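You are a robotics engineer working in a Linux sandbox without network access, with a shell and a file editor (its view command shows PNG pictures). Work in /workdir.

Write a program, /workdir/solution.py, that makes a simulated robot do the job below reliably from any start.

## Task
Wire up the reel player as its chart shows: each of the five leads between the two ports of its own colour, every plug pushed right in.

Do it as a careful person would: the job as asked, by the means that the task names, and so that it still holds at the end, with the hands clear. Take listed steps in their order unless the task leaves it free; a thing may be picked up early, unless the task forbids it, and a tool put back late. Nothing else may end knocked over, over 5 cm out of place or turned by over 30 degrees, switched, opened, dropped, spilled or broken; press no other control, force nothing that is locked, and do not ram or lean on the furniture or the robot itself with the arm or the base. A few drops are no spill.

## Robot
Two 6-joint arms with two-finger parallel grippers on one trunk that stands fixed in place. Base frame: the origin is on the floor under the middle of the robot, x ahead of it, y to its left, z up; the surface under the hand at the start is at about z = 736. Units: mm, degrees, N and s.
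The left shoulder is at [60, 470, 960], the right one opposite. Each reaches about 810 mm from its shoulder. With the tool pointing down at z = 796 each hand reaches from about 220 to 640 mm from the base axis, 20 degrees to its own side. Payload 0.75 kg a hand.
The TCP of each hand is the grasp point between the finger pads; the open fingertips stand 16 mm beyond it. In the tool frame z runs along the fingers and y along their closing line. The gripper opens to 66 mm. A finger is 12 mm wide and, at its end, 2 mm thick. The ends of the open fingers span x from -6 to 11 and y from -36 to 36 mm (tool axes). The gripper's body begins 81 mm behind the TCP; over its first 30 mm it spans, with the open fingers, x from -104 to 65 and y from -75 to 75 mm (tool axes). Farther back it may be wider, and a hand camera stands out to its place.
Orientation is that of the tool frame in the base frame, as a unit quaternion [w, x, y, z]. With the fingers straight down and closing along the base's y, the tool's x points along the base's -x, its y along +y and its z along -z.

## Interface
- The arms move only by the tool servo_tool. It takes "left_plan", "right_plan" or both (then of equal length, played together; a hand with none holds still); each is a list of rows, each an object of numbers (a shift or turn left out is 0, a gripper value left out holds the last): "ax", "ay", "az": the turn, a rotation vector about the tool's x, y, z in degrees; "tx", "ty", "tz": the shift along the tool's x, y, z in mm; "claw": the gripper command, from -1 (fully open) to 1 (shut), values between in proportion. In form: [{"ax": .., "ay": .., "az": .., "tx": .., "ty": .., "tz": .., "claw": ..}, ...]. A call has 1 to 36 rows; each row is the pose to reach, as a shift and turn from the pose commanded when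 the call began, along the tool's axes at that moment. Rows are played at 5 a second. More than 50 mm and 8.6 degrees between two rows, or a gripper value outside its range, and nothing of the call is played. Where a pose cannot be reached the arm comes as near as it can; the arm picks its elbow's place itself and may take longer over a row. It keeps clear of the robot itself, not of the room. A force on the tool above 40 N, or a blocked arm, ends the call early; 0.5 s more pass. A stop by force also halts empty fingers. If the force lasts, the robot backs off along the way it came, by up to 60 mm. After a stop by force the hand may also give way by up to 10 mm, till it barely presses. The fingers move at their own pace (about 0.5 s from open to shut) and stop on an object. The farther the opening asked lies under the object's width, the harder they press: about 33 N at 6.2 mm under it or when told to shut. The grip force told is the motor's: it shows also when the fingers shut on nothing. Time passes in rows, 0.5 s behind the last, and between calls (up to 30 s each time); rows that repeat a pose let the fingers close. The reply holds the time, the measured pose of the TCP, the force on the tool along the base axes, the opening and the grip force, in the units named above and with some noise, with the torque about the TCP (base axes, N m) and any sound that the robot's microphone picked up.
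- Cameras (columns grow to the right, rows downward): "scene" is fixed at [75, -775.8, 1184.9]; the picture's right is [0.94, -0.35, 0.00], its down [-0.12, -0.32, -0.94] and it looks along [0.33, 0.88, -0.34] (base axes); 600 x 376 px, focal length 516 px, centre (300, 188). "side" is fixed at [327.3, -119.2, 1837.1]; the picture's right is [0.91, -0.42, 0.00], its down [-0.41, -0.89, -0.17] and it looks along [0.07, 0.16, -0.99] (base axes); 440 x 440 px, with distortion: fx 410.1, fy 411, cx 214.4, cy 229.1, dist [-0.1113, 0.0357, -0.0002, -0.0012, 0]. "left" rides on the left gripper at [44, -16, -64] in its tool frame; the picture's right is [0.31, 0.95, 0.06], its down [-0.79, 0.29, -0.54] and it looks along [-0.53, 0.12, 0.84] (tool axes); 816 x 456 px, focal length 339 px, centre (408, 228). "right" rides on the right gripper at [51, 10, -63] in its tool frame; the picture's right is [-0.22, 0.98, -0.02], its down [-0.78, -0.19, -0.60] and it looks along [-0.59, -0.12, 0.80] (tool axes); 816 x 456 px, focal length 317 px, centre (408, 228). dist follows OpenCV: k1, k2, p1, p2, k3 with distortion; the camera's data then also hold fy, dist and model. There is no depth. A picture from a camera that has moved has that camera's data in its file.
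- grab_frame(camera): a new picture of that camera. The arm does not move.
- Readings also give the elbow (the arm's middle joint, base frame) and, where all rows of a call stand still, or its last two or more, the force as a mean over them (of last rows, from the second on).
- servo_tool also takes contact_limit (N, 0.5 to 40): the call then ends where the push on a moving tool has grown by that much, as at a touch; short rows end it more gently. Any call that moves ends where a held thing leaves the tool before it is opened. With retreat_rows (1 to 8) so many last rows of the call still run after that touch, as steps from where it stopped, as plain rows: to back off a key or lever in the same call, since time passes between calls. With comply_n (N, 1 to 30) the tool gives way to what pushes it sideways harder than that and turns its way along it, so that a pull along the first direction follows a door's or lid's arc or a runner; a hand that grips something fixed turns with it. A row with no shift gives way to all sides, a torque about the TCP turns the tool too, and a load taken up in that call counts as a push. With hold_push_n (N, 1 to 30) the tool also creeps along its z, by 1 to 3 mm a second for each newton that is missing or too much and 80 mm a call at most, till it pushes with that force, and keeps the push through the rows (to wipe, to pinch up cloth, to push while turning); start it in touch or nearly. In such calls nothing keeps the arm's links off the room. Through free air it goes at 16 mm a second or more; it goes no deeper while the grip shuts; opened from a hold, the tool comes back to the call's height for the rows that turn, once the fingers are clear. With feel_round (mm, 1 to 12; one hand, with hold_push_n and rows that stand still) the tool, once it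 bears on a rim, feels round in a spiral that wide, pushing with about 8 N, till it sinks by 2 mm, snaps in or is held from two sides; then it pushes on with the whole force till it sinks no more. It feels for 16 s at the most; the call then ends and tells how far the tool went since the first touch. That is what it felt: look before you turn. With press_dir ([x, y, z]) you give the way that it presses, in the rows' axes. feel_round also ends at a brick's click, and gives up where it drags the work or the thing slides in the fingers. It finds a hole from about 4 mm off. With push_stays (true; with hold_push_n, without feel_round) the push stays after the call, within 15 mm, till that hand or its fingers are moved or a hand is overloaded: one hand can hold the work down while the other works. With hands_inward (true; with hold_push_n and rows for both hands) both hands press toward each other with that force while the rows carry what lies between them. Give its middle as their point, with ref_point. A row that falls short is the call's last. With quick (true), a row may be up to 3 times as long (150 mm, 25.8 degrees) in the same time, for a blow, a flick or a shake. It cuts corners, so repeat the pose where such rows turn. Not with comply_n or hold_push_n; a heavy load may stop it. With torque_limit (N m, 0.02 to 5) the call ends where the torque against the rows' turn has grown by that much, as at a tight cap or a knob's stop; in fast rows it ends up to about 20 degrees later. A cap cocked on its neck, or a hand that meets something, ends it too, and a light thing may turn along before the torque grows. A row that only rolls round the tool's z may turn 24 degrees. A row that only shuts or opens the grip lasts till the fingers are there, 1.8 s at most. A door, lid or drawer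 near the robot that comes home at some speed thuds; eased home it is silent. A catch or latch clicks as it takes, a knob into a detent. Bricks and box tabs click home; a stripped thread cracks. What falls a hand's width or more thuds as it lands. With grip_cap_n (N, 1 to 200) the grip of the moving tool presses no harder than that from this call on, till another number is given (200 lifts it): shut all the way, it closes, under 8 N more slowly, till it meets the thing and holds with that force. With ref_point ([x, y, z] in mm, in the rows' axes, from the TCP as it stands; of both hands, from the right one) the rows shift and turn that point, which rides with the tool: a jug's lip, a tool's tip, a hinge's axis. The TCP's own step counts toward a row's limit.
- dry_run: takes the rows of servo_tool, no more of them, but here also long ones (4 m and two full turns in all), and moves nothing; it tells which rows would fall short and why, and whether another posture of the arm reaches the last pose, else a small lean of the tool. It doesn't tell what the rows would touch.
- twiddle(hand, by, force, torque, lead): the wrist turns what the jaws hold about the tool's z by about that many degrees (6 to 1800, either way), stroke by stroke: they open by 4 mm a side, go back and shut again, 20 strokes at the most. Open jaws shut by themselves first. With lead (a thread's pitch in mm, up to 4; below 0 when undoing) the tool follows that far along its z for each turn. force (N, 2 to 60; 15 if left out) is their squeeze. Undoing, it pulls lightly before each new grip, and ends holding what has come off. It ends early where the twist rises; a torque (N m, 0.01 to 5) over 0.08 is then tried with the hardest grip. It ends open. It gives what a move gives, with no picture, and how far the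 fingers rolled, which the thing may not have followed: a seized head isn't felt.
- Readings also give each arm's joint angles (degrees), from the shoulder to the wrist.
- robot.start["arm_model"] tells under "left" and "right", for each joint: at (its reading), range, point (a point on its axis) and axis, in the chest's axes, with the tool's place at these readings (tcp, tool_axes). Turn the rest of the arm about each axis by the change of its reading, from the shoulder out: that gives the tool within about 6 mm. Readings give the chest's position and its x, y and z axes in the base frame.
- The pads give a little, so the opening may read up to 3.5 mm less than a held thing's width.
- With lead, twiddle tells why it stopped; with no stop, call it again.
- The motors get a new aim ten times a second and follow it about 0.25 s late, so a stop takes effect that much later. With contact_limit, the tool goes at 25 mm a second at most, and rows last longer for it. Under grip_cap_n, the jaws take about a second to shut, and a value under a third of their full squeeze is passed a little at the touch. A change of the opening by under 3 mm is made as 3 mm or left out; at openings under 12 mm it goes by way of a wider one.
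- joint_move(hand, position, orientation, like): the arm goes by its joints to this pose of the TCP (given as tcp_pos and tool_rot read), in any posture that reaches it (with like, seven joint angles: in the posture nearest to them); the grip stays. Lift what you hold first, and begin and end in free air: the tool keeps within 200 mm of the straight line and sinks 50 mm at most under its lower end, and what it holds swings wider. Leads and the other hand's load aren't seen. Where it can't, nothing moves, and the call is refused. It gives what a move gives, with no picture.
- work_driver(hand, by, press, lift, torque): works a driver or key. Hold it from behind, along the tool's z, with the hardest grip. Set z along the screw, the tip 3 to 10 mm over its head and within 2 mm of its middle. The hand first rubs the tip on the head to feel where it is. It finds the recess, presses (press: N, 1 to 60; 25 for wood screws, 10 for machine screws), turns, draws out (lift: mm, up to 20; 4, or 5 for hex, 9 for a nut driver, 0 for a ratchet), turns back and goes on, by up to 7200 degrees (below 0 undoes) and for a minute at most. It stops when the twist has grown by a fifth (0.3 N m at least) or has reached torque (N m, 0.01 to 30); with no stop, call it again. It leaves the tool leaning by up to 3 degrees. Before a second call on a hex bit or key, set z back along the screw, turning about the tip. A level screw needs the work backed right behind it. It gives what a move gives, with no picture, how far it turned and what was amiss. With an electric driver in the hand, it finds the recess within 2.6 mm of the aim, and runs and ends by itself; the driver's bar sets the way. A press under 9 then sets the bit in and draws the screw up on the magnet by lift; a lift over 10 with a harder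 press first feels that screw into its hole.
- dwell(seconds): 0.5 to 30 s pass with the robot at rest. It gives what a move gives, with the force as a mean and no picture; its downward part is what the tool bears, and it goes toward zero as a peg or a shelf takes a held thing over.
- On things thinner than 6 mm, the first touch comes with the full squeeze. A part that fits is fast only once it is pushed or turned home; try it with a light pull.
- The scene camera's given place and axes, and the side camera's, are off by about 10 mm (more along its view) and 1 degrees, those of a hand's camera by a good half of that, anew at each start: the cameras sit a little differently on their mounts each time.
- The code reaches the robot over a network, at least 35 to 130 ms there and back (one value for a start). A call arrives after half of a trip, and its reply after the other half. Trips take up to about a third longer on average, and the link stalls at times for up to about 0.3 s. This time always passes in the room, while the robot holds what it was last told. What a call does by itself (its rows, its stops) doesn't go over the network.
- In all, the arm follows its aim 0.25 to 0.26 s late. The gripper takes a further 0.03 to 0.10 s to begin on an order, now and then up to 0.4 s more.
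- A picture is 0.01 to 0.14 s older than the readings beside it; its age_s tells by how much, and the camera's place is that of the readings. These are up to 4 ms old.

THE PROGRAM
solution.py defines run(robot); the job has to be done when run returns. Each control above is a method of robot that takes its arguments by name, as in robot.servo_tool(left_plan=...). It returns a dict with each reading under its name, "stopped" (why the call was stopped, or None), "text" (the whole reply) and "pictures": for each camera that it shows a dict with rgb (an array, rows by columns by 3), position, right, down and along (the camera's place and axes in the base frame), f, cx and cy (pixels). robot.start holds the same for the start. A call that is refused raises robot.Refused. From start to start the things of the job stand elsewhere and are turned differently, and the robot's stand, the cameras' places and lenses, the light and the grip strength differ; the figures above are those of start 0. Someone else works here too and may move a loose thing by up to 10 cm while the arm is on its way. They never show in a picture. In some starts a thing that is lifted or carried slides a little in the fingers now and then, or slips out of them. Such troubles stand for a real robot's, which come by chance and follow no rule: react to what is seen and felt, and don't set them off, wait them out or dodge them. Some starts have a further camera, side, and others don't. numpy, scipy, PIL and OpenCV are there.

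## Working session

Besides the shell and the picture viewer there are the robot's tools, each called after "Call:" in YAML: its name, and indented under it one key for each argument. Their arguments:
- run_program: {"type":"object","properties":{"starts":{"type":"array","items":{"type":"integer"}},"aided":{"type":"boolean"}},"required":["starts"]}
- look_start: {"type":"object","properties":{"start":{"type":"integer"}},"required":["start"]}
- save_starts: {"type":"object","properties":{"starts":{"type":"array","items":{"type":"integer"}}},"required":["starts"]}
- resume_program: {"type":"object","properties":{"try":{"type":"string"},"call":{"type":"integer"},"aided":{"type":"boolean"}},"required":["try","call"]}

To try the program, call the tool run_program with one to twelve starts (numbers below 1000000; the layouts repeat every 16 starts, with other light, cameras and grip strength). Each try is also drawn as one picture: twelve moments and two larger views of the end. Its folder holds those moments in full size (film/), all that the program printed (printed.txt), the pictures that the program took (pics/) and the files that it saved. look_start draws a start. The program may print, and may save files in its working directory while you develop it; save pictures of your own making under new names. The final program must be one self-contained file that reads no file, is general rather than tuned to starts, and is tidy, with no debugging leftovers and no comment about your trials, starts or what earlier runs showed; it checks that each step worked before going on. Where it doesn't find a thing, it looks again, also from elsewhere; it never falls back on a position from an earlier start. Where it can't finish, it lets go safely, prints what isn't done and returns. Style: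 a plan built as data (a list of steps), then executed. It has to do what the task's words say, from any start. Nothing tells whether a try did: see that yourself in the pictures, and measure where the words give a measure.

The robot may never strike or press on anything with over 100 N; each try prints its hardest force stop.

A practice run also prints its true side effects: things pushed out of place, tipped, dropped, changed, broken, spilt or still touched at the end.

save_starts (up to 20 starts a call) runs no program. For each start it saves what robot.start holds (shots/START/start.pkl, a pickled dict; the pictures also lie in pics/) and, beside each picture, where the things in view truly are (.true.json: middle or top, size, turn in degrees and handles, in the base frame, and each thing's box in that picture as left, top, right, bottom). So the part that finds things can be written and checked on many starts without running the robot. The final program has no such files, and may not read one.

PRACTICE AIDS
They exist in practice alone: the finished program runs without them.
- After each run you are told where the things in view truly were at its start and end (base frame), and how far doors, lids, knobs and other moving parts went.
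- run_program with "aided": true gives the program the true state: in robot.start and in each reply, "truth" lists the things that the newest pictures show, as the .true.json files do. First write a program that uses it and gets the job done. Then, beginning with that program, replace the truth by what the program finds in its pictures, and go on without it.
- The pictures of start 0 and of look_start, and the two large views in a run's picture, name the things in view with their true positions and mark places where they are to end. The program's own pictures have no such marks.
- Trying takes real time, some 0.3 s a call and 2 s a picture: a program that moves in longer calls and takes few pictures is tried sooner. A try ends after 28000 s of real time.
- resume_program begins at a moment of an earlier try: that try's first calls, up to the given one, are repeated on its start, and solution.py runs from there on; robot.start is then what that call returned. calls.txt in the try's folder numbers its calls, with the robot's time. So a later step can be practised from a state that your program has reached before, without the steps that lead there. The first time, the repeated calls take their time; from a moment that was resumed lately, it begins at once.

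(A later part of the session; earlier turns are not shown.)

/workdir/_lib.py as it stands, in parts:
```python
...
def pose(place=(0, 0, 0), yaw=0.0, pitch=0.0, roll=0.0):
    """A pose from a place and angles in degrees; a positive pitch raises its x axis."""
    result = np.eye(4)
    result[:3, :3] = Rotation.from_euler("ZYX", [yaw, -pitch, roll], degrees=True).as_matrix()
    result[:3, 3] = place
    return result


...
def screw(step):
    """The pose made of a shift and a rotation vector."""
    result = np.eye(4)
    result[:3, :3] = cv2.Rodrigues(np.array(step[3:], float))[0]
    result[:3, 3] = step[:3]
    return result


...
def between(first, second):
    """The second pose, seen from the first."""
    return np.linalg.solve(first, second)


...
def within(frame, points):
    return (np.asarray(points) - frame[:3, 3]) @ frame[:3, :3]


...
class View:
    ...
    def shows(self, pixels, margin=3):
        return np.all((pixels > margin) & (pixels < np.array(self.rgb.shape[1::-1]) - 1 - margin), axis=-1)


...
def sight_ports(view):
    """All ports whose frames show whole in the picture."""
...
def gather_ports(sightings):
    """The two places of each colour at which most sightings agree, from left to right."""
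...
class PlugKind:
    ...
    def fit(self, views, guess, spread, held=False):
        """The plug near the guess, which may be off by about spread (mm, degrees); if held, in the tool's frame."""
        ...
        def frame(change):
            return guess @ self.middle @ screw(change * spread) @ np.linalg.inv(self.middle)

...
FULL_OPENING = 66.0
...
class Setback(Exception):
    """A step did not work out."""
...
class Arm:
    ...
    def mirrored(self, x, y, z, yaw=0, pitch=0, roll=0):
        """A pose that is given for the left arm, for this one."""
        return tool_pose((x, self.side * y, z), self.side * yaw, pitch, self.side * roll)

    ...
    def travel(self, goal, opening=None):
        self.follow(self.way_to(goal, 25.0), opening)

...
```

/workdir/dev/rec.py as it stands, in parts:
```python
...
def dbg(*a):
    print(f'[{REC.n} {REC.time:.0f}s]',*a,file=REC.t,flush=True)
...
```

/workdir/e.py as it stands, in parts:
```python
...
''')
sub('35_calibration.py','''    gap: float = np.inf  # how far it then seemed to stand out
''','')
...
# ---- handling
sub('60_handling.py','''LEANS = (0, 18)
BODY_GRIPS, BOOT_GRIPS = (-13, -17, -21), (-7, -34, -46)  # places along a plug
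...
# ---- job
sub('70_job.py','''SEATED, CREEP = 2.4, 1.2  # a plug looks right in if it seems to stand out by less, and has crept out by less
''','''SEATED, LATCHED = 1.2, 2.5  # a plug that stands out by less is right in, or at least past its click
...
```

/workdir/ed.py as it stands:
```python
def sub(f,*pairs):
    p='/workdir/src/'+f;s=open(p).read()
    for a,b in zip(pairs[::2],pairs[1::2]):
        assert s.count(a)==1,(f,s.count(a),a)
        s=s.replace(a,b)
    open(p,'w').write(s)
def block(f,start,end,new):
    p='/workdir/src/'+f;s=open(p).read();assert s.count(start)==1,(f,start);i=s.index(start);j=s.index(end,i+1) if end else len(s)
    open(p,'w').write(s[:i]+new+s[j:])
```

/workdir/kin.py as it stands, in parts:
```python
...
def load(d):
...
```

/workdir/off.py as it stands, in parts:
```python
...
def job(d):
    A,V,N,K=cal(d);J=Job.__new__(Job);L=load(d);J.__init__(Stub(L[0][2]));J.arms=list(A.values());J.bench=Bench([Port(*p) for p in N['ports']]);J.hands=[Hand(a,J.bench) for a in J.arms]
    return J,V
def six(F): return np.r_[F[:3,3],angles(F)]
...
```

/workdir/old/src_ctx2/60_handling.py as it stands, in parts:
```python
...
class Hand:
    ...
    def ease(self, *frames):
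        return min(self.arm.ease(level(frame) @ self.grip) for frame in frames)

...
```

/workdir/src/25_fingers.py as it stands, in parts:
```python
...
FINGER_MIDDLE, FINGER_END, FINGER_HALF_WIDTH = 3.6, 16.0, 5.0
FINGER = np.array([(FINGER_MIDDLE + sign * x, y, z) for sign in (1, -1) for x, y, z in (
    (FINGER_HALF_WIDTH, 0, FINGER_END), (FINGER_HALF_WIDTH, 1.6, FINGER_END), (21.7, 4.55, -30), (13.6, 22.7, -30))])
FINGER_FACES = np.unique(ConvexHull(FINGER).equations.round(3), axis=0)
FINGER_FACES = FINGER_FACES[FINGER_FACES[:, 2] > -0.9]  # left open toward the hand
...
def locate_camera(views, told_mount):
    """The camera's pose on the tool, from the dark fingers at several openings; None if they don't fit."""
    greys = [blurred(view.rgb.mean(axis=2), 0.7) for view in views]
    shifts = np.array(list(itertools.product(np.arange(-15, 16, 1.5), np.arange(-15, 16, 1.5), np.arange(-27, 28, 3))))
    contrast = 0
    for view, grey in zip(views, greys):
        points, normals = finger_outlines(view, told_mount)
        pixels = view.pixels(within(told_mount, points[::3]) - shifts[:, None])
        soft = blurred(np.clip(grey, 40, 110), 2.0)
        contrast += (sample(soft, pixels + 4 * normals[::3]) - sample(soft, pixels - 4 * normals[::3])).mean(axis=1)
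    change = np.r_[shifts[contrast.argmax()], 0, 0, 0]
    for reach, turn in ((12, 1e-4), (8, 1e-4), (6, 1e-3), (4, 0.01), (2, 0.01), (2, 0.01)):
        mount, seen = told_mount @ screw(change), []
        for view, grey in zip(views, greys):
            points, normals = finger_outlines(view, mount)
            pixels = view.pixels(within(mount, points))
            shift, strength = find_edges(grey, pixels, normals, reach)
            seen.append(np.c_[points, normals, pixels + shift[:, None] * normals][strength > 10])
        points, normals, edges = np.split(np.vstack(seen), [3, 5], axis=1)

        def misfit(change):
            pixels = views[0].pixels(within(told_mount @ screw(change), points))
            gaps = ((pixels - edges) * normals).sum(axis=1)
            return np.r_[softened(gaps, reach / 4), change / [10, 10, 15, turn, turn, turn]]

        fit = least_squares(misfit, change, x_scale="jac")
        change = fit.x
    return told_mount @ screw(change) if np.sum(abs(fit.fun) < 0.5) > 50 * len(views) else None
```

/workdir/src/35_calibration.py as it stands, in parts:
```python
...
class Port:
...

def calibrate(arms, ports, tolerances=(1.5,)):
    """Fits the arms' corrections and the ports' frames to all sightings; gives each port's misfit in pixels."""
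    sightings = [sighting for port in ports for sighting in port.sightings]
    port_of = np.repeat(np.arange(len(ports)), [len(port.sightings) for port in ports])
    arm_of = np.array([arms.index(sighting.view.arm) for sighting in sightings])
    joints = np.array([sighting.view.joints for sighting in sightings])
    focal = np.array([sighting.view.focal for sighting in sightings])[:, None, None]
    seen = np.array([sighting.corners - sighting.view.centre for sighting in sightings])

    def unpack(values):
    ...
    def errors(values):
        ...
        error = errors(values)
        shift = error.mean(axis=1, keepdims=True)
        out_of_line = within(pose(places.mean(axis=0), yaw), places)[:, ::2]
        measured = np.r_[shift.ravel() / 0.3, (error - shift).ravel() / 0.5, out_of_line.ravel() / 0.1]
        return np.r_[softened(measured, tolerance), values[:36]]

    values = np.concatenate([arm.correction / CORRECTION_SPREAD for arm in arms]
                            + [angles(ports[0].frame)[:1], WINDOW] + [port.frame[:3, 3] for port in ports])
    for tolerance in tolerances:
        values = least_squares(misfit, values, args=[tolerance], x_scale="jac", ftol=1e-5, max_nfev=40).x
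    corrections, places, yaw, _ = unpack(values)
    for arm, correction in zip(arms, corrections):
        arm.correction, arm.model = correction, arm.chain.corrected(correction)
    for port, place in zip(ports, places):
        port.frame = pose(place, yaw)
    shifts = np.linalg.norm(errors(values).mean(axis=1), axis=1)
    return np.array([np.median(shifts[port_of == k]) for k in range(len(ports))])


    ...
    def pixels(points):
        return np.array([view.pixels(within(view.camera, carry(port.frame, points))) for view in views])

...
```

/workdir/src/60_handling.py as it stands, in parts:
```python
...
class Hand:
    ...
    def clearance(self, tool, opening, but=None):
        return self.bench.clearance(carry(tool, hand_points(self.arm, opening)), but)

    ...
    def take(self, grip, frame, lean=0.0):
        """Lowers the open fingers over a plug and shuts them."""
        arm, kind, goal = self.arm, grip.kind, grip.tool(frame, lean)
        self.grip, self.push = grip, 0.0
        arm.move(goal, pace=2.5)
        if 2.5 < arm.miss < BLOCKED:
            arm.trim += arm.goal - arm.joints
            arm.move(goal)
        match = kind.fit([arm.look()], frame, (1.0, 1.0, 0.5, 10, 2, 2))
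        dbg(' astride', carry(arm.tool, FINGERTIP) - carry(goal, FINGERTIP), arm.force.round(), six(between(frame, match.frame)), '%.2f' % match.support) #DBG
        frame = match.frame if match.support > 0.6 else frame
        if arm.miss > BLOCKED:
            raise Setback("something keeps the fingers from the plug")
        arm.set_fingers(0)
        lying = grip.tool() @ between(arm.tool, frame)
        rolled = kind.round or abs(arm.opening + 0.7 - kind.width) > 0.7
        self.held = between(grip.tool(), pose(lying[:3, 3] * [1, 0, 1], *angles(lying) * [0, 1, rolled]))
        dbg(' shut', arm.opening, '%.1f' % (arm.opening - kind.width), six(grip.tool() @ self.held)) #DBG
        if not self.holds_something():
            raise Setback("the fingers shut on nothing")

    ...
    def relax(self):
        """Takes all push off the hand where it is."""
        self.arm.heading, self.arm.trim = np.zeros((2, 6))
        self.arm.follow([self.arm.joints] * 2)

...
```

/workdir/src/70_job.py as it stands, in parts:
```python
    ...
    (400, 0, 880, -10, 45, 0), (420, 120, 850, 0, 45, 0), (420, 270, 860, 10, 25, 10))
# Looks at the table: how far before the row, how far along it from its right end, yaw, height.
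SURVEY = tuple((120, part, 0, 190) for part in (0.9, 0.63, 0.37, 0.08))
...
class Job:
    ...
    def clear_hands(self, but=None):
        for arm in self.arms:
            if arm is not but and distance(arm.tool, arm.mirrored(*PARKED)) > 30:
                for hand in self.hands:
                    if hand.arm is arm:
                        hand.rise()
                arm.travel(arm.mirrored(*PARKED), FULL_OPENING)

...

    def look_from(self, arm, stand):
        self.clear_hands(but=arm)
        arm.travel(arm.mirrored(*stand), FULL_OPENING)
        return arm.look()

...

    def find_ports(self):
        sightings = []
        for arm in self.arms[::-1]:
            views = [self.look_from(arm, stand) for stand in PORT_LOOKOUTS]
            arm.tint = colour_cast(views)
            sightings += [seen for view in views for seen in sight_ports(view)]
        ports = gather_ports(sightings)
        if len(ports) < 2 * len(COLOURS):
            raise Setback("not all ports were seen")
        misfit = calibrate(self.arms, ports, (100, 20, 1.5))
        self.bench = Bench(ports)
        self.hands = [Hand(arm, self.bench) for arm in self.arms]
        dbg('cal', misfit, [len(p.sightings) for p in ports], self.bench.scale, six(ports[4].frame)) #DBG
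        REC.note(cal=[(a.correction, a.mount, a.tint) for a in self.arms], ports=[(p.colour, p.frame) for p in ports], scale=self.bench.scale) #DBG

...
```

View /workdir/v/m.png

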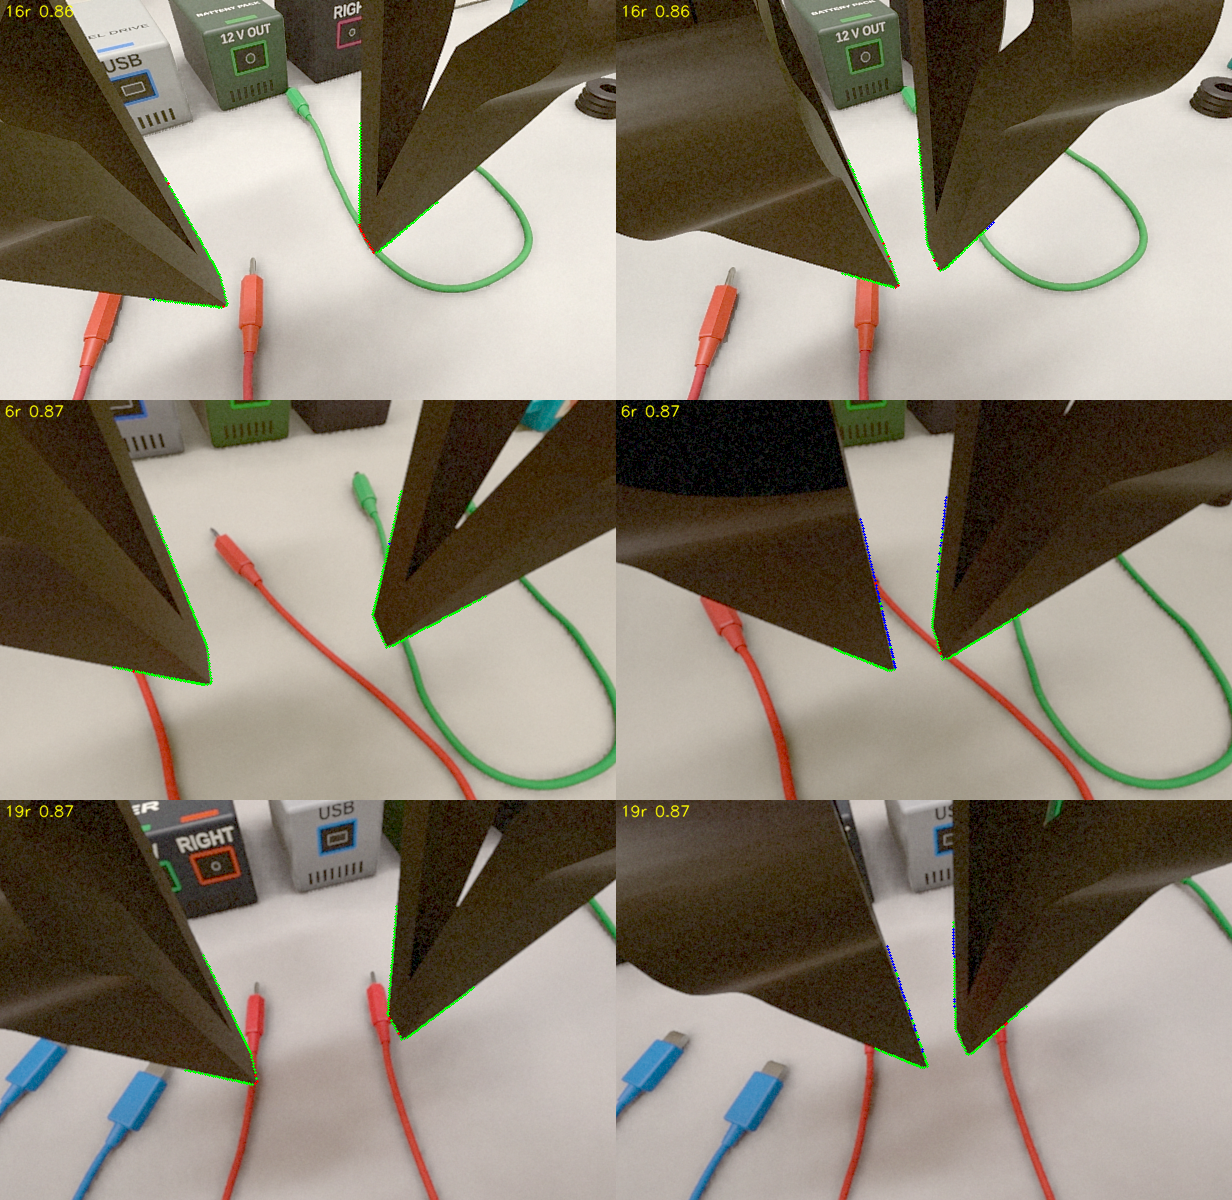

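```bash
cd /workdir && python3 - <<'E'
from ed import *
sub('25_fingers.py','''FINGER = np.array([(FINGER_MIDDLE + sign * x, y, z) for sign in (1, -1) for x, y, z in (
    (FINGER_HALF_WIDTH, 0, FINGER_END), (FINGER_HALF_WIDTH, 1.6, FINGER_END), (21.7, 4.55, -30), (13.6, 22.7, -30))])
''','''FINGER = np.array([*itertools.product((FINGER_HALF_WIDTH, -FINGER_HALF_WIDTH), (0, 1.6), [FINGER_END]),
                   (14.4, 5.1, -30), (13.9, 22.3, -30), (-13.9, 22.3, -30), (-21.1, 4.4, -30)]) + [FINGER_MIDDLE, 0, 0]
''','''    return told_mount @ screw(change) if np.sum(abs(fit.fun) < 0.5) > 50 * len(views) else None''',
'''    fitting = np.sum(abs(fit.fun) < 0.5)
    return told_mount @ screw(change) if fitting > max(60 * len(views), 0.8 * len(edges)) else None''')
sub('60_handling.py','''            raise Setback("something keeps the fingers from the plug")
''','''            raise Setback("something keeps the fingers from the plug")
        if arm.miss > 2:
            self.relax()
''')
sub('70_job.py','''# Looks at the table:''','''# The same, in the frame of the outermost port that is known so far.
END_LOOKOUTS = ((-115, 0, 90, 0, 25, 0), (-125, 15, 105, 20, 30, 10), (-120, 20, 95, 35, 30, -10), (-140, 35, 110, 25, 25, 0))
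# Looks at the table:''',
'''            sightings += [seen for view in views for seen in sight_ports(view)]
''','''            sightings += [seen for view in views for seen in sight_ports(view)]
            self.follow_row(arm, sightings)
''','''    def find_ports(self):
''','''    def follow_row(self, arm, sightings):
        """Adds sightings of the outermost port on this arm's side, and looks past it till no further one shows."""
        last = None
        while len(ports := gather_ports(sightings)) > 2:
            x, y, _ = ports[0].frame[:3, 3] - ports[-1].frame[:3, 3]
            end = ports[::arm.side][0].frame @ pose(yaw=np.degrees(np.arctan2(-x, y)))
            if last is not None and arm.side * within(last, end[:3, 3])[1] < 50:
                break
            for stand in END_LOOKOUTS:
                if arm.ease(end @ arm.mirrored(*stand)) > 0:
                    sightings += sight_ports(self.look_from(arm, stand, end))
            last = end

    def find_ports(self):
''','''    def look_from(self, arm, stand):
        self.clear_hands(but=arm)
        arm.travel(arm.mirrored(*stand), FULL_OPENING)''','''    def look_from(self, arm, stand, frame=pose()):
        self.clear_hands(but=arm)
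        arm.travel(frame @ arm.mirrored(*stand), FULL_OPENING)''')
E
cat > d25.py <<'E'
from off import *
D=pickle.load(open('fing.pkl','rb'))
R=[]
for k,(W,t) in D.items():
    m=locate_camera(W,t)
    R.append(six(between(t,m)) if m is not None else print('NONE',k))
R=np.array([r for r in R if r is not None]);print(abs(R).max(0),R.std(0))
for d in sorted(glob.glob('runs/020_*')+['runs/021_start17','runs/021_start20','runs/021_start25']):
    J,V=job(d);out=[]
    for a,h in zip(J.arms,J.hands):
        for p in J.bench.ports[::a.side][:2]:
            out.append([int(a.ease(p.frame@a.mirrored(*s))) for s in END_LOOKOUTS])
    print(d[9:],out,min(h.clearance(p.frame@a.mirrored(*s),66) for s in END_LOOKOUTS).round())
E
OPENBLAS_NUM_THREADS=1 python3 d25.py
```

```text
[ 8.84  9.13 22.91  0.89  0.87  0.79] [3.55 3.64 6.47 0.34 0.35 0.34]
start10 [[16, 29, 19, 28], [27, 31, 29, 34], [13, 28, 18, 27], [21, 30, 26, 33]] 94.0
start11 [[15, 28, 21, 30], [25, 31, 27, 33], [15, 30, 17, 27], [23, 32, 27, 35]] 94.0
start12 [[18, 28, 20, 30], [29, 30, 28, 33], [15, 28, 22, 31], [23, 31, 26, 33]] 94.0
start13 [[13, 27, 18, 26], [23, 30, 27, 33], [16, 30, 18, 28], [23, 32, 28, 35]] 94.0
start14 [[17, 29, 21, 30], [28, 32, 29, 35], [11, 27, 17, 26], [19, 30, 25, 33]] 94.0
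start15 [[15, 28, 20, 29], [26, 31, 27, 33], [16, 28, 18, 28], [23, 30, 27, 33]] 94.0
start16 [[15, 27, 22, 31], [26, 31, 26, 32], [17, 31, 17, 28], [24, 33, 27, 36]] 94.0
start3 [[19, 28, 22, 31], [30, 31, 28, 34], [13, 25, 18, 27], [21, 28, 23, 31]] 94.0
start5 [[14, 24, 14, 24], [22, 27, 24, 31], [19, 29, 25, 32], [28, 31, 27, 33]] 94.0
start6 [[17, 28, 24, 32], [27, 31, 27, 33], [19, 30, 19, 29], [26, 32, 29, 36]] 94.0
start7 [[16, 28, 23, 32], [26, 31, 27, 33], [21, 31, 21, 31], [28, 32, 30, 36]] 94.0
start8 [[15, 26, 20, 29], [26, 29, 26, 32], [12, 28, 16, 25], [19, 30, 26, 33]] 94.0
start17 [[19, 28, 23, 31], [30, 31, 27, 33], [14, 29, 16, 26], [21, 31, 25, 34]] 94.0
start20 [[18, 30, 24, 33], [28, 33, 29, 35], [26, 31, 24, 35], [32, 32, 32, 36]] 94.0
start25 [[16, 29, 22, 31], [27, 32, 28, 34], [16, 26, 20, 29], [24, 28, 25, 32]] 94.0
```

```bash
cd /workdir && python3 - <<'E'
from ed import *
sub('70_job.py','''            self.follow_row(arm, sightings)
''','''        for arm in self.arms:
            self.follow_row(arm, sightings)
''','''        misfit = calibrate(self.arms, ports, (100, 20, 1.5))
''','''        if not calibrate(self.arms, ports):
            raise Setback("the sightings of the ports don't agree")
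''',"dbg('cal', misfit, ","dbg('cal', ")
sub('35_calibration.py','''def calibrate(arms, ports, tolerances=(1.5,)):
    """Fits the arms' corrections and the ports' frames to all sightings; gives each port's misfit in pixels."""''',
'''def calibrate(arms, ports):
    """Fits the arms' corrections and the ports' frames to all sightings; tells whether they agree."""''',
'''    for tolerance in tolerances:
        values = least_squares(misfit, values, args=[tolerance], x_scale="jac", ftol=1e-5, max_nfev=40).x
''','''    for tolerance in (100, 20, 1.5):
        values = least_squares(misfit, values, args=[tolerance], x_scale="jac", ftol=1e-5, max_nfev=40).x
    shifts = np.linalg.norm(errors(values).mean(axis=1), axis=1)
    dbg('misfit', np.array([np.median(shifts[port_of == k]) for k in range(len(ports))]), abs(values[:36]).max()) #DBG
    if any(np.median(shifts[port_of == k]) > 4 for k in range(len(ports))):
        return False
''','''    shifts = np.linalg.norm(errors(values).mean(axis=1), axis=1)
    return np.array([np.median(shifts[port_of == k]) for k in range(len(ports))])
''','''    return True
''')
E
cat d12.py | head -30; for r in 19 28 25; do echo == $r; grep -h "seated\|PRESS\|STEP" runs/021_start$r/dbg.txt | cut -c1-150 | tail -n +6; done
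```

```text
from off import *
import re
def seats(d):
    for l in open(d+'/dbg.txt'):
        if m:=re.search(r'STEP (\d) ',l): i=int(m[1])
        if m:=re.match(r'\[(\d+).*seated.*?\[([-\d.]+)',l): yield i,int(m[1]),float(m[2])
if __name__=='__main__':
  for d in sys.argv[1:]:
    d='runs/'+d;J,V=job(d);R={}
    for i,n,x in seats(d):
        if len(R.get(i,()))>4: continue
        p=J.bench.ports[i];K=J.bench.kinds[p.colour];vs=[V[max(k for k in V if k<n)],V[n]]
        F=frame_behind_plug(p,vs,[-K.edge_image(v) for v in vs],J.bench.scale)
        m=K.fit(vs,F@pose((x if x<-3.5 else 0,0,0)),(2,.1,.1,20 if K.round else 2,1,1))
        R.setdefault(i,[]).append('%.1f'%within(F,m.frame[:3,3])[0])
    print(d[9:],' | '.join('%s '%J.bench.ports[i].colour[0]+' '.join(R[i]) for i in sorted(R)))
== 19
[96 147s] STEP 4 plug the blue lead
[121 196s] STEP 4 plug the blue lead
[275 416s]  PRESS blue right 35 push 17.0 [-1.7 -0.1 0.0] True
[285 427s]  seated blue right [-0.4 0.1 0.4 0.1 1.1 0.5] 0.63 1.00 [-0.3 -0.7 -0.4]
[285 427s] STEP 3 plug the yellow le
[349 508s]  PRESS yellow left 40 push 22.0 [-0.4 -0.8 1.3] True
[359 520s]  seated yellow left [-0.9 -0.3 0.4 -0.3 -3.9 -0.9] 0.91 1.00 [-0.3 -0.6 0.6]
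[359 520s] STEP 1 plug the yellow le
[420 599s]  PRESS yellow left 35 push 18.0 [0.3 -0.2 -0.2] True
[430 610s]  seated yellow left [-0.2 0.1 -0.1 0.1 -0.8 1.1] 0.90 1.00 [-0.5 -0.4 0.9]
[430 610s] STEP 7 plug the blue lead
[494 690s]  PRESS blue right 35 push 23.0 [-1.3 -0.9 -0.1] True
[504 701s]  seated blue right [-0.3 0.1 0.4 0.3 0.8 0.3] 0.69 1.00 [-0.2 -0.3 -0.4]
[504 701s] STEP 6 plug the red lead 
[558 768s]  PRESS red right 35 push 21.0 [-5.0 -0.5 -0.5] False
[568 778s]  PRESS red right 35 push 25.0 [-0.6 -0.7 -0.2] True
[578 790s]  seated red right [0.3 0.0 -0.0 -0.3 -0.7 -4.0] 0.74 1.00 [-0.7 -0.2 0.1]
[578 790s] STEP 2 plug the white lea
[636 865s]  PRESS white left 35 push 17 [0.3 0.0 -0.3] True
[646 876s]  seated white left [-0.1 0.0 0.1 -0.2 0.5 1.4] 0.76 1.00 [-0.4 -0.5 0.8]
[646 876s] STEP 8 plug the green lea
[705 948s]  PRESS green right 10 push 18.0 [0.7 -1.0 -0.4] True
[715 960s]  seated green right [0.4 -0.0 -0.2 -0.2 -1.1 -7.0] 0.70 1.00 [-0.9 0.2 0.0]
[715 960s] STEP 0 plug the white lea
[776 1037s]  PRESS white left 25 push 22 [-3.7 -0.3 0.3] False
[786 1047s]  PRESS white left 25 push 25.0 [-3.1 -0.1 0.1] False
[809 1071s]  seated white left [-1.8 0.0 0.1 -0.2 -0.6 1.9] 0.68 1.00 [-0.7 -1.0 0.8]
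[821 1085s]  PRESS white left 25 push 23 [0.3 -0.0 -0.2] True
[831 1095s]  seated white left [-0.3 -0.0 0.3 -0.1 1.0 1.8] 0.74 1.00 [-0.5 -0.9 0.6]
[831 1095s] STEP 5 plug the green lea
[892 1174s]  PRESS green right 30 push 16.0 [-0.7 -0.9 -0.1] True
[902 1185s]  seated green right [0.1 -0.0 0.1 -0.3 -0.3 -7.7] 0.73 1.00 [-1.0 -0.4 0.3]
[902 1185s] STEP 9 plug the red lead 
[967 1266s]  PRESS red right 15 push 22.0 [-5.9 -1.1 2.2] False
[979 1278s]  PRESS red right 15 push 27.0 [-1.2 -1.0 2.8] False
[991 1290s]  PRESS red right 15 push 31.0 [0.1 -1.1 3.0] False
[1001 1300s]  seated red right [-3.1 0.1 1.1 0.5 -1.2 -6.9] 0.81 1.00 [-1.7 0.8 -0.5]
[1013 1314s]  PRESS red right 15 push 23 [-0.6 -0.6 1.8] True
[1023 1324s]  seated red right [0.5 -0.0 -0.3 -0.4 -2.1 -7.4] 0.69 1.00 [-2.0 0.8 0.0]
[1023 1324s] STEP 0 plug the white lea
[1032 1337s]  seated white left [-0.3 -0.0 0.3 0.0 1.0 1.7] 0.73 1.00 [-1.1 -0.9 1.1]
[1032 1337s] STEP 1 plug the yellow le
[1040 1346s]  seated yellow left [-0.6 0.1 0.1 -0.0 0.8 0.4] 0.93 1.00 [-0.5 -0.5 0.6]
[1040 1346s] STEP 2 plug the white lea
[1046 1353s]  seated white left [-0.4 0.0 0.2 -0.7 0.7 1.3] 0.77 1.00 [-0.8 -0.4 0.9]
[1046 1353s] STEP 3 plug the yellow le
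[1052 1359s]  seated yellow left [-0.9 -0.1 0.1 -2.0 0.2 -0.5] 0.87 1.00 [-0.3 -0.6 0.5]
[1052 1359s] STEP 4 plug the blue lead
[1061 1376s]  seated blue right [-0.5 0.1 0.5 -0.1 1.5 0.2] 0.67 1.00 [-0.6 -0.6 -0.2]
[1061 1376s] STEP 5 plug the green lea
[1067 1382s]  seated green right [0.0 0.0 0.2 0.5 0.1 -10.1] 0.72 1.00 [-0.5 -0.4 -0.1]
[1067 1382s] STEP 6 plug the red lead 
[1073 1388s]  seated red right [0.1 0.1 0.1 -0.1 -0.1 -4.4] 0.78 1.00 [-0.6 -0.3 0.0]
[1073 1388s] STEP 7 plug the blue lead
[1079 1394s]  seated blue right [-0.4 0.1 0.4 0.3 0.8 0.6] 0.74 1.00 [-0.7 -0.1 0.2]
[1079 1394s] STEP 8 plug the green lea
[1085 1400s]  seated green right [0.2 -0.1 0.0 -1.2 -0.2 -4.6] 0.73 1.00 [-0.6 -0.0 -0.3]
[1085 1400s] STEP clear the hands
== 28
[96 149s] STEP 4 plug the blue lead
[167 252s]  seated blue right [-1.1 0.1 0.6 0.1 2.1 0.4] 0.70 1.00 [0.3 0.0 0.3]
[167 252s] STEP 3 plug the yellow le
[232 337s]  PRESS yellow left 40 push 22.0 [-0.4 -0.6 0.2] True
[242 348s]  seated yellow left [-0.3 -0.1 0.1 -0.1 0.5 -1.4] 0.79 1.00 [-0.1 -0.2 0.4]
[242 348s] STEP 1 plug the yellow le
[308 434s]  PRESS yellow left 35 push 25.0 [0.1 -0.4 -0.2] True
[318 445s]  seated yellow left [-0.1 0.2 -0.1 -0.0 -0.0 -0.9] 0.90 1.00 [-0.7 0.0 0.7]
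[318 445s] STEP 2 plug the white lea
[375 518s]  PRESS white left 40 push 22.0 [-4.4 -0.6 0.2] False
[385 529s]  PRESS white left 40 push 25.0 [-7.4 -0.8 -2.4] False
[397 541s]  PRESS white left 40 push 31.0 [-6.5 -1.0 -1.9] False
[407 553s]  seated white left [-3.7 -0.1 0.1 0.6 0.1 1.5] 0.70 1.00 [0.1 0.1 0.5]
[420 569s]  PRESS white left 40 push 24 [-0.1 -0.9 -0.1] True
[430 581s]  seated white left [-0.3 0.0 0.2 0.7 0.5 1.5] 0.78 1.00 [-0.1 0.2 0.4]
[430 581s] STEP 6 plug the red lead 
[486 654s]  PRESS red right 35 push 20 [-0.1 -0.1 -0.4] True
[496 666s]  seated red right [0.1 0.1 0.1 -0.2 -0.1 -2.0] 0.80 1.00 [-0.4 0.2 0.5]
[496 666s] STEP 7 plug the blue lead
[556 743s]  PRESS blue right 35 push 24.0 [-0.1 0.2 -0.4] True
[566 755s]  seated blue right [-0.3 0.1 0.4 -0.0 0.5 -0.5] 0.71 1.00 [-0.2 -0.0 0.6]
[566 755s] STEP 0 plug the white lea
[626 831s]  PRESS white left 25 push 20 [-5.3 -0.0 3.9] False
[636 841s]  PRESS white left 25 push 25.0 [-4.5 0.1 3.9] False
[661 867s]  seated white left [-1.9 -0.0 0.2 -0.1 0.0 30.4] 0.69 1.00 [0.1 0.4 0.3]
[674 882s]  PRESS white left 25 push 26 [0.0 -0.1 0.6] True
[684 892s]  seated white left [-0.2 0.0 0.2 0.0 0.4 29.2] 0.74 1.00 [-0.3 0.3 0.7]
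[684 892s] STEP 5 plug the green lea
[769 999s]  seated green right [-5.2 0.4 1.4 -1.2 -3.9 7.9] 0.57 1.00 [-0.1 -0.1 0.5]
[781 1014s]  PRESS green right 35 push 20 [-5.3 -0.4 -0.3] False
[788 1021s]  PRESS green right 35 push 20 [-1.2 -0.0 -0.3] True
[798 1032s]  seated green right [-0.5 0.1 0.3 -0.0 1.4 -0.5] 0.69 1.00 [-0.3 -0.1 0.6]
[798 1032s] STEP 8 plug the green lea
[859 1112s]  PRESS green right 20 push 16 [1.0 -0.3 -0.0] True
[869 1122s]  seated green right [0.5 0.0 -0.1 0.6 -1.4 11.4] 0.63 1.00 [-0.3 0.1 0.5]
[869 1122s] STEP 9 plug the red lead 
[932 1202s]  PRESS red right 15 push 20 [-5.1 0.1 1.0] False
[941 1212s]  PRESS red right 15 push 20.0 [0.4 0.1 1.5] True
[951 1223s]  seated red right [-0.2 0.2 0.3 -0.2 1.1 2.2] 0.85 1.00 [0.3 0.0 0.1]
[951 1223s] STEP 0 plug the white lea
[960 1236s]  seated white left [-0.2 0.0 0.2 0.0 0.5 29.5] 0.72 1.00 [-0.2 0.4 0.6]
[960 1236s] STEP 1 plug the yellow le
[966 1243s]  seated yellow left [-0.5 -0.0 0.2 -0.5 1.6 -1.5] 0.79 1.00 [0.3 0.1 0.3]
[966 1243s] STEP 2 plug the white lea
[972 1250s]  seated white left [-0.3 0.1 0.1 -0.2 0.4 1.4] 0.78 1.00 [-0.7 0.0 0.8]
[972 1250s] STEP 3 plug the yellow le
[978 1256s]  seated yellow left [-0.5 -0.1 0.1 -0.1 0.8 -1.0] 0.82 1.00 [-0.0 -0.1 0.6]
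[978 1256s] STEP 4 plug the blue lead
[987 1272s]  seated blue right [-1.0 0.1 0.5 1.1 1.4 0.7] 0.69 1.00 [-0.1 -0.0 0.3]
[987 1272s] STEP 5 plug the green lea
[993 1278s]  seated green right [-0.4 0.1 0.3 1.3 0.6 -2.2] 0.68 1.00 [-0.5 -0.1 0.8]
[993 1278s] STEP 6 plug the red lead 
[999 1284s]  seated red right [0.1 0.1 0.1 0.3 -0.1 -2.4] 0.79 1.00 [-0.3 0.0 0.6]
[999 1284s] STEP 7 plug the blue lead
[1005 1290s]  seated blue right [-0.5 0.2 0.4 0.2 0.8 -0.1] 0.71 1.00 [0.2 0.0 0.3]
[1005 1290s] STEP 8 plug the green lea
[1011 1297s]  seated green right [-0.1 0.0 0.2 -0.1 0.9 11.1] 0.65 1.00 [0.1 -0.0 0.3]
[1011 1297s] STEP clear the hands
== 25
[96 140s] STEP 4 plug the blue lead
[154 218s]  PRESS blue left 35 push 20.0 [0.6 0.3 -0.2] True
[164 228s]  seated blue left [-0.2 -0.1 0.1 -0.1 0.5 -1.0] 0.78 1.00 [-0.3 0.3 0.1]
[164 228s] STEP 7 plug the blue lead
[225 303s]  PRESS blue right 35 push 23.0 [-2.2 -0.0 -0.6] True
[235 314s]  seated blue right [-1.1 -0.1 0.5 -0.1 2.2 -1.2] 0.77 1.00 [-0.5 -0.7 -0.3]
[235 314s] STEP 6 plug the red lead 
[296 382s]  PRESS red right 20 push 22.0 [-2.7 0.4 -0.4] False
[305 392s]  PRESS red right 20 push 18.0 [2.8 0.3 -0.5] True
[315 404s]  seated red right [0.1 0.0 0.1 -0.5 -0.0 -35.5] 0.79 1.00 [-0.0 -0.9 -0.8]
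[315 404s] STEP 5 plug the green lea
[388 489s]  seated green right [0.0 0.0 0.1 -0.3 -0.0 -4.4] 0.77 1.00 [-1.0 -1.1 -0.2]
[388 489s] STEP 8 plug the green lea
[452 565s]  PRESS green right 25 push 20.0 [-5.0 0.2 -0.4] False
[461 573s]  PRESS green right 25 push 24 [-0.8 -0.0 -0.4] True
[471 583s]  seated green right [-0.7 0.1 0.3 -0.5 1.0 -1.3] 0.82 1.00 [-0.9 -0.2 -0.2]
[471 583s] STEP 9 plug the red lead 
[535 656s]  PRESS red right 25 push 18 [1.5 -0.3 -0.7] True
[545 667s]  seated red right [0.2 0.0 -0.0 -0.1 -0.3 -0.8] 0.75 1.00 [-0.7 -0.7 -0.2]
[545 667s] STEP 0 plug the white lea
[610 746s]  PRESS white left 15 push 21.0 [-4.2 0.1 0.8] False
[620 756s]  PRESS white left 15 push 21.0 [1.5 0.2 1.8] True
[630 765s]  seated white left [-0.3 0.0 0.4 0.2 1.7 33.9] 0.77 1.00 [-0.0 0.1 -0.3]
[630 765s] STEP 2 plug the white lea
[700 855s]  PRESS white left 25 push 18 [0.5 0.2 -0.1] True
[710 866s]  seated white left [-0.1 0.0 0.2 0.1 0.5 0.9] 0.78 1.00 [-0.5 0.0 0.2]
[710 866s] STEP 3 plug the yellow le
[770 935s]  PRESS yellow left 35 push 20.0 [-4.7 0.8 0.1] False
[780 943s]  PRESS yellow left 35 push 25 [0.2 0.7 0.1] True
[790 954s]  seated yellow left [-0.4 -0.0 0.1 -0.4 0.6 -0.9] 0.79 1.00 [-0.3 0.1 0.2]
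[790 954s] STEP 1 plug the yellow le
[852 1028s]  PRESS yellow left 35 push 26.0 [0.9 0.6 -0.4] True
[862 1039s]  seated yellow left [-0.3 0.0 0.2 -0.6 0.8 -1.6] 0.83 1.00 [0.0 0.0 -0.3]
[862 1039s] STEP 0 plug the white lea
[870 1049s]  seated white left [-0.1 0.1 -0.0 0.8 -0.0 33.9] 0.77 1.00 [-0.3 -0.1 -0.2]
[870 1049s] STEP 2 plug the white lea
[878 1058s]  seated white left [-0.5 -0.0 0.4 0.2 1.8 0.8] 0.78 1.00 [-0.4 0.0 -0.1]
[878 1058s] STEP 3 plug the yellow le
[884 1064s]  seated yellow left [-0.4 0.1 0.1 -0.5 0.0 -0.5] 0.87 1.00 [-0.7 0.0 0.3]
[884 1064s] STEP 4 plug the blue lead
[890 1069s]  seated blue left [-0.6 -0.1 0.3 -0.1 1.1 -1.1] 0.83 1.00 [-0.5 0.2 0.2]
[890 1069s] STEP 5 plug the green lea
[899 1085s]  seated green right [-0.1 -0.0 0.2 0.2 0.2 -3.7] 0.79 1.00 [-0.9 -0.9 -0.3]
[899 1085s] STEP 6 plug the red lead 
[905 1091s]  seated red right [-0.1 0.0 0.1 0.2 0.4 23.4] 0.82 1.00 [-0.4 -0.8 -0.7]
[905 1091s] STEP 7 plug the blue lead
[911 1096s]  seated blue right [-1.3 -0.1 0.4 -1.4 1.6 -1.1] 0.79 1.00 [-0.6 -0.6 -0.4]
[924 1111s]  PRESS blue right 35 push 26 [-1.4 -0.1 0.4] False
[934 1121s]  seated blue right [-0.3 -0.1 0.3 -0.2 0.6 -0.9] 0.77 1.00 [-0.8 -0.6 -0.1]
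[934 1121s] STEP 8 plug the green lea
[940 1127s]  seated green right [-0.6 0.1 0.3 -0.9 0.9 -0.4] 0.83 1.00 [-0.6 -0.4 -0.3]
[940 1127s] STEP 9 plug the red lead 
[946 1134s]  seated red right [0.1 0.0 0.0 -0.3 -0.2 -0.5] 0.77 1.00 [-0.7 -0.7 -0.4]
[946 1134s] STEP clear the hands
```

```bash
cd /workdir && ./lg 021_start19 90 200 | cut -c1-170; echo; ./lg 021_start20 560 900 | cut -c1-170 | grep -v "s\]     " | grep -v " plug \[" ; echo;  ./lg 021_start30 600 800 | cut -c1-170 | grep -v "s\]     "| grep -v " plug \["; echo; ./lg 021_start32 400 470 | cut -c1-170 | grep -v "s\]     "
```

```text
[96 147s] white (-93 129 -9 | 0.91 1.00) (-79 200 -9 | 0.89 1.00)
[96 147s] yellow (-148 316 21 | 0.96 1.00) (-123 248 22 | 0.95 1.00)
[96 147s] blue (-90 60 -35 | 0.92 1.00) (-129 -2 -34 | 0.92 1.00)
[96 147s] green (-24 -294 -0 | 0.88 1.00) (-24 -367 -2 | 0.63 1.00)
[96 147s] red (-109 -135 -12 | 0.95 1.00) (-94 -64 -11 | 0.93 1.00)
[96 147s] STEP 4 plug the blue lead
[100 163s]  spot (-129 -2 -34 | 0.90 1.00) (-90 60 -33 | 0.88 1.00)
[108 178s]  port 2 [-0.0 -0.4 -0.4]
[113 185s]  plug [0.6 -1.3 -0.2 -0.2 0.2 -12.0] 0.94 1.00
[116 189s]  plug [-0.7 0.2 0.8 -0.1 -1.7 -0.4] 0.84 1.00
[119 192s]  plug [-0.3 0.3 0.4 0.4 -0.1 0.4] 0.73 1.00
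[119 192s]  lies [-90.4 59.3 4.9 -33.4 -1.3 0.2]
[119 192s]  grip right 15 -13 0 5 -35
[121 196s] SETBACK a pose is out of reach
[121 196s] STEP 4 plug the blue lead
[125 207s]  spot (-129 -2 -34 | 0.92 1.00) (-90 60 -34 | 0.88 1.00)
[128 212s]  RELAY drag left 5 -34 28
[137 226s]  astride [1.9 -1.8 2.2] [10.0 -14.0 6.0] [1.0 0.3 0.4 -0.1 0.3 2.3] 0.85
[138 228s]  shut 14.9 -0.6 [-1.4 0.0 -2.1 0.0 -0.2 0.0]
[149 244s]  spot (-129 -2 -35 | 0.91 1.00) (-131 89 -34 | 0.89 1.00)
[157 257s]  port 2 [-0.5 -0.4 -0.2]
[162 264s]  plug [-0.7 -1.3 1.5 -0.4 -1.3 -9.8] 0.93 1.00
[167 271s]  plug [-0.4 0.2 0.7 -0.2 -1.9 -2.4] 0.85 1.00
[172 278s]  plug [0.0 0.4 -0.1 0.2 0.4 -0.4] 0.76 1.00
[172 278s]  lies [-132.3 88.5 5.8 -34.4 -2.7 -0.1]
[181 295s]  plug [0.9 0.5 -1.4 0.6 -0.2 5.8] 0.91 1.00
[184 298s]  plug [0.5 0.0 -0.3 -0.3 1.8 -2.7] 0.90 1.00
[187 300s]  plug [-0.4 -0.1 0.4 -0.1 -0.9 -0.8] 0.88 1.00
[187 300s]  lies [-131.3 88.4 4.4 -34.3 -2.0 2.1]
[187 300s]  RELAY left 20 -13 22 [-144.0 54.5]
[196 314s]  astride [0.1 -1.8 0.7] [-2.0 0.0 4.0] [-0.4 -0.5 0.5 -0.4 0.4 -3.2] 0.93
[197 316s]  shut 14.9 -0.6 [-1.6 0.0 -0.7 0.0 -1.9 0.0]

[564 767s]  PRESS red left 35 push 23.0 [-0.7 -0.7 0.0] True
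[574 780s]  seated red left [-0.2 -0.0 0.2 0.4 0.8 -21.8] 0.88 1.00 [-0.4 0.1 0.4]
[574 780s] STEP 0 plug the white lea
[578 789s]  spot 
[581 793s]  spot 
[584 797s]  spot 
[587 802s]  spot 
[590 808s]  spot 
[593 814s]  spot 
[596 818s]  spot 
[599 824s]  spot 
[602 829s]  spot 
[605 834s]  spot 
[609 845s]  spot 
[612 852s]  spot 
[615 856s]  spot 
[618 861s]  spot 
[621 868s]  spot 
[621 868s] SETBACK no loose plug is to be seen
[621 868s] STEP 0 plug the white lea
[625 873s]  spot 
[628 877s]  spot 
[631 882s]  spot (68 381 -92 | 0.59 1.00)
[634 887s]  spot (-124 211 17 | 0.80 0.86) (68 381 -92 | 0.59 1.00)
[641 897s]  port 2 [-0.4 0.2 -0.2]
[652 910s]  lies [-123.6 210.4 4.1 18.3 0.9 0.3]
[652 910s]  grip left 15 -13 0 17 -0
[661 925s]  astride [0.4 -0.0 0.8] [1.0 -2.0 7.0] [0.7 2.5 0.3 6.0 -0.4 1.0] 0.82
[662 927s]  shut 10.4 -1.5 [0.3 0.0 -0.2 0.0 0.4 1.2]
[667 932s]  held [1.9 0.1 -0.2 0.2 1.5 -0.6] 0.66 0.67 
[679 948s]  held [2.0 0.1 -0.0 -0.3 2.3 -0.2] 0.47 0.47 
[682 951s]  held [2.3 0.0 0.1 -0.5 2.9 -0.1] 0.50 0.50 
[694 964s]  PRESS white left 15 push 21 [-4.0 -0.4 0.2] False
[704 975s]  PRESS white left 15 push 23.0 [2.1 0.2 -0.3] True
[714 986s]  seated white left [-0.1 0.0 0.2 0.0 0.5 0.3] 0.67 1.00 [-0.2 0.2 -0.4]
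[714 986s] STEP 5 plug the green lea
[719 995s]  spot (-17 -315 10 | 0.95 1.00) (-5 -386 9 | 0.92 1.00)
[732 1012s]  lies [-17.0 -314.8 5.0 9.7 -0.4 0.1]
[732 1012s]  RELAY right 20 -13 29 [-84.0 -49.2]
[741 1039s]  astride [1.0 -0.2 1.1] [-8.0 -3.0 4.0] [-0.4 0.3 0.7 0.2 1.3 -1.0] 0.77
[742 1041s]  shut 10.9 -0.4 [-2.8 0.0 -1.3 0.0 0.4 -0.7]
[747 1046s]  held [-1.3 -0.2 -1.1 -0.2 1.3 -2.1] 0.68 0.69 
[766 1080s]  spot (-91 -27 48 | 0.93 1.00)
[769 1084s]  spot (-91 -27 48 | 0.93 1.00)
[772 1087s]  spot (-91 -27 48 | 0.93 1.00)
[775 1092s]  spot (-90 -29 50 | 0.94 1.00)
[779 1101s]  spot (-90 -29 50 | 0.94 1.00) (-48 -341 -47 | 0.95 0.94)
[794 1130s]  lies [-94.5 -27.6 10.9 46.7 -6.4 -5.9]
[794 1130s]  RELAY right 30 -13 24 [-84.0 -19.2]
[803 1145s]  astride [0.8 0.2 1.0] [-4.0 -5.0 4.0] [-1.6 -0.9 -2.9 0.1 -3.2 -6.8] 0.60
[804 1147s]  shut 10.9 -0.4 [-2.4 0.0 -3.5 -0.0 -9.8 -12.6]
[809 1152s]  held [-0.1 -0.2 -4.8 -0.6 -10.0 -9.9] 0.76 0.81 
[831 1188s]  spot (-86 -9 29 | 0.91 1.00)
[838 1198s]  port 2 [-0.3 0.1 0.3]
[849 1212s]  lies [-85.4 -8.5 4.4 28.4 -6.6 -3.8]
[849 1212s]  grip left 35 -13 0 22 -9
[858 1227s]  astride [0.2 -0.5 -0.1] [-10.0 15.0 6.0] [-0.5 3.3 0.9 3.2 2.0 0.5] 0.66
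[859 1229s]  shut 10.9 -0.4 [-0.2 0.0 -0.6 -0.0 -4.9 -3.2]
[864 1234s]  held [0.0 0.3 -0.5 0.2 -4.8 -1.3] 0.85 0.85 
[872 1244s]  held [-0.5 0.2 -0.2 0.1 -4.3 0.1] 0.74 0.74 
[875 1247s]  held [-0.6 -0.0 0.1 -0.2 -3.8 -0.3] 0.90 0.90 
[886 1259s]  PRESS green left 35 push 19 [0.5 -0.5 0.3] True
[896 1272s]  seated green left [0.2 0.1 -0.0 0.6 -0.7 1.5] 0.83 1.00 [-0.6 -0.0 0.6]
[896 1272s] STEP 9 plug the red lead 

[604 752s]  seated green right [-0.0 0.1 0.0 -0.6 0.7 -2.8] 0.82 1.00 [-0.5 0.0 0.3]
[604 752s] STEP 7 plug the blue lead
[608 756s]  spot (-79 10 24 | 0.84 1.00)
[615 766s]  port 2 [-0.9 0.1 0.8]
[626 777s]  lies [-79.7 10.9 4.1 25.9 0.7 2.6]
[626 777s]  grip right 25 -13 0 15 -2
[635 791s]  astride [3.5 4.8 10.8] [-8.0 -9.0 16.0] [0.5 0.4 0.1 -2.0 0.2 -1.4] 0.06
[635 791s] SETBACK something keeps the fingers from the plug
[638 795s] STEP 7 plug the blue lead
[642 801s]  spot (-61 6 17 | 0.85 1.00)
[645 805s]  RELAY drag right 20 -35 22
[654 819s]  astride [0.1 0.4 2.4] [-4.0 -5.0 18.0] [0.1 0.8 1.4 0.7 1.0 1.1] 0.77
[655 820s]  shut 15.7 -0.7 [-1.7 0.0 -1.9 0.0 0.4 0.0]
[666 835s]  spot (-82 -33 -8 | 0.88 1.00)
[673 845s]  port 2 [-1.1 0.2 0.4]
[684 858s]  lies [-82.6 -32.5 4.6 -8.4 -0.7 -0.2]
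[684 858s]  grip right 35 -13 0 15 0
[693 872s]  astride [0.6 -0.6 0.8] [-7.0 -12.0 10.0] [2.8 3.8 0.0 0.7 0.1 0.5] 0.80
[694 874s]  shut 15.8 -0.6 [1.9 0.0 -0.9 0.0 -1.0 0.0]
[699 879s]  held [3.2 -0.4 -0.9 -0.8 -0.1 1.0] 0.80 0.80 
[705 886s]  held [2.3 -0.3 -0.6 -1.0 0.1 0.3] 0.82 0.82 
[708 889s]  held [1.8 -0.1 -0.5 -0.8 -0.3 0.3] 0.81 0.83 
[720 900s]  PRESS blue right 35 push 20.0 [0.5 -1.0 0.0] True
[730 911s]  seated blue right [-0.2 0.1 0.1 0.3 0.5 1.3] 0.76 1.00 [-0.0 0.1 0.3]
[735 920s]  spot (-55 205 11 | 0.86 1.00)
[748 935s]  lies [-55.7 204.4 5.3 11.3 0.6 0.9]
[748 935s]  RELAY left 30 -13 24 [-104.0 280.7]
[757 950s]  astride [0.2 -0.8 0.8] [-5.0 4.0 6.0] [-0.3 -0.3 -0.0 0.3 -1.0 -0.5] 0.71
[758 952s]  shut 10.4 -1.6 [-1.1 0.0 -1.1 0.0 -0.7 0.7]
[763 956s]  held [0.3 0.0 -0.7 0.3 0.3 -0.2] 0.80 0.81 
[774 972s] STEP 1 plug the yellow le
[777 977s]  spot (-33 309 31 | 0.95 1.00)
[784 988s]  port 2 [-0.2 -0.2 0.2]
[795 1001s]  lies [-33.9 309.5 5.6 31.5 -0.3 0.2]
[795 1001s]  grip left 35 -13 0 16 -2

[402 539s]  seated yellow left [-0.2 0.1 0.1 -0.1 -0.0 -0.6] 0.86 1.00 [-0.3 -0.2 0.5]
[402 539s] STEP 0 plug the white lea
[406 545s]  spot 
[409 549s]  spot 
[412 553s]  spot (67 410 91 | 0.67 1.00)
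[415 558s]  spot (-161 157 32 | 0.89 1.00) (67 410 91 | 0.67 1.00)
[422 571s]  plug [1.9 0.2 1.2 -1.5 4.2 -0.4] 0.08 1.00
[425 574s]  plug [-4.2 -2.9 -1.4 -1.6 0.9 0.2] 0.04 1.00
[428 577s]  plug [-4.2 0.2 -0.1 -0.3 4.4 3.0] 0.05 1.00
[428 577s]  lies [66.6 410.3 5.9 91.3 -0.7 -2.7]
[428 577s] SETBACK the plug is not where it was seen
[428 577s] STEP 0 plug the white lea
[432 585s]  spot 
[435 591s]  spot (66 410 91 | 0.62 1.00)
[438 595s]  spot (66 410 91 | 0.62 1.00)
[441 599s]  spot (-162 157 32 | 0.90 0.99) (66 410 91 | 0.62 1.00)
[444 605s]  spot (-162 157 32 | 0.90 0.99) (66 410 91 | 0.62 1.00)
[447 609s]  spot (-162 157 32 | 0.90 0.99) (-75 52 31 | 0.83 1.00) (66 410 91 | 0.62 1.00)
[454 620s]  port 2 [-0.7 -0.5 0.5]
[459 628s]  plug [-1.0 1.4 2.3 1.2 0.1 3.8] 0.80 1.00
[462 631s]  plug [0.7 0.2 -1.0 0.1 0.6 0.5] 0.78 1.00
[465 634s]  plug [-0.2 -0.0 0.3 -0.1 -0.3 0.0] 0.79 1.00
[465 634s]  lies [-163.0 157.8 5.9 33.0 0.5 0.9]
[465 634s]  grip left 15 -13 0 13 -3
```

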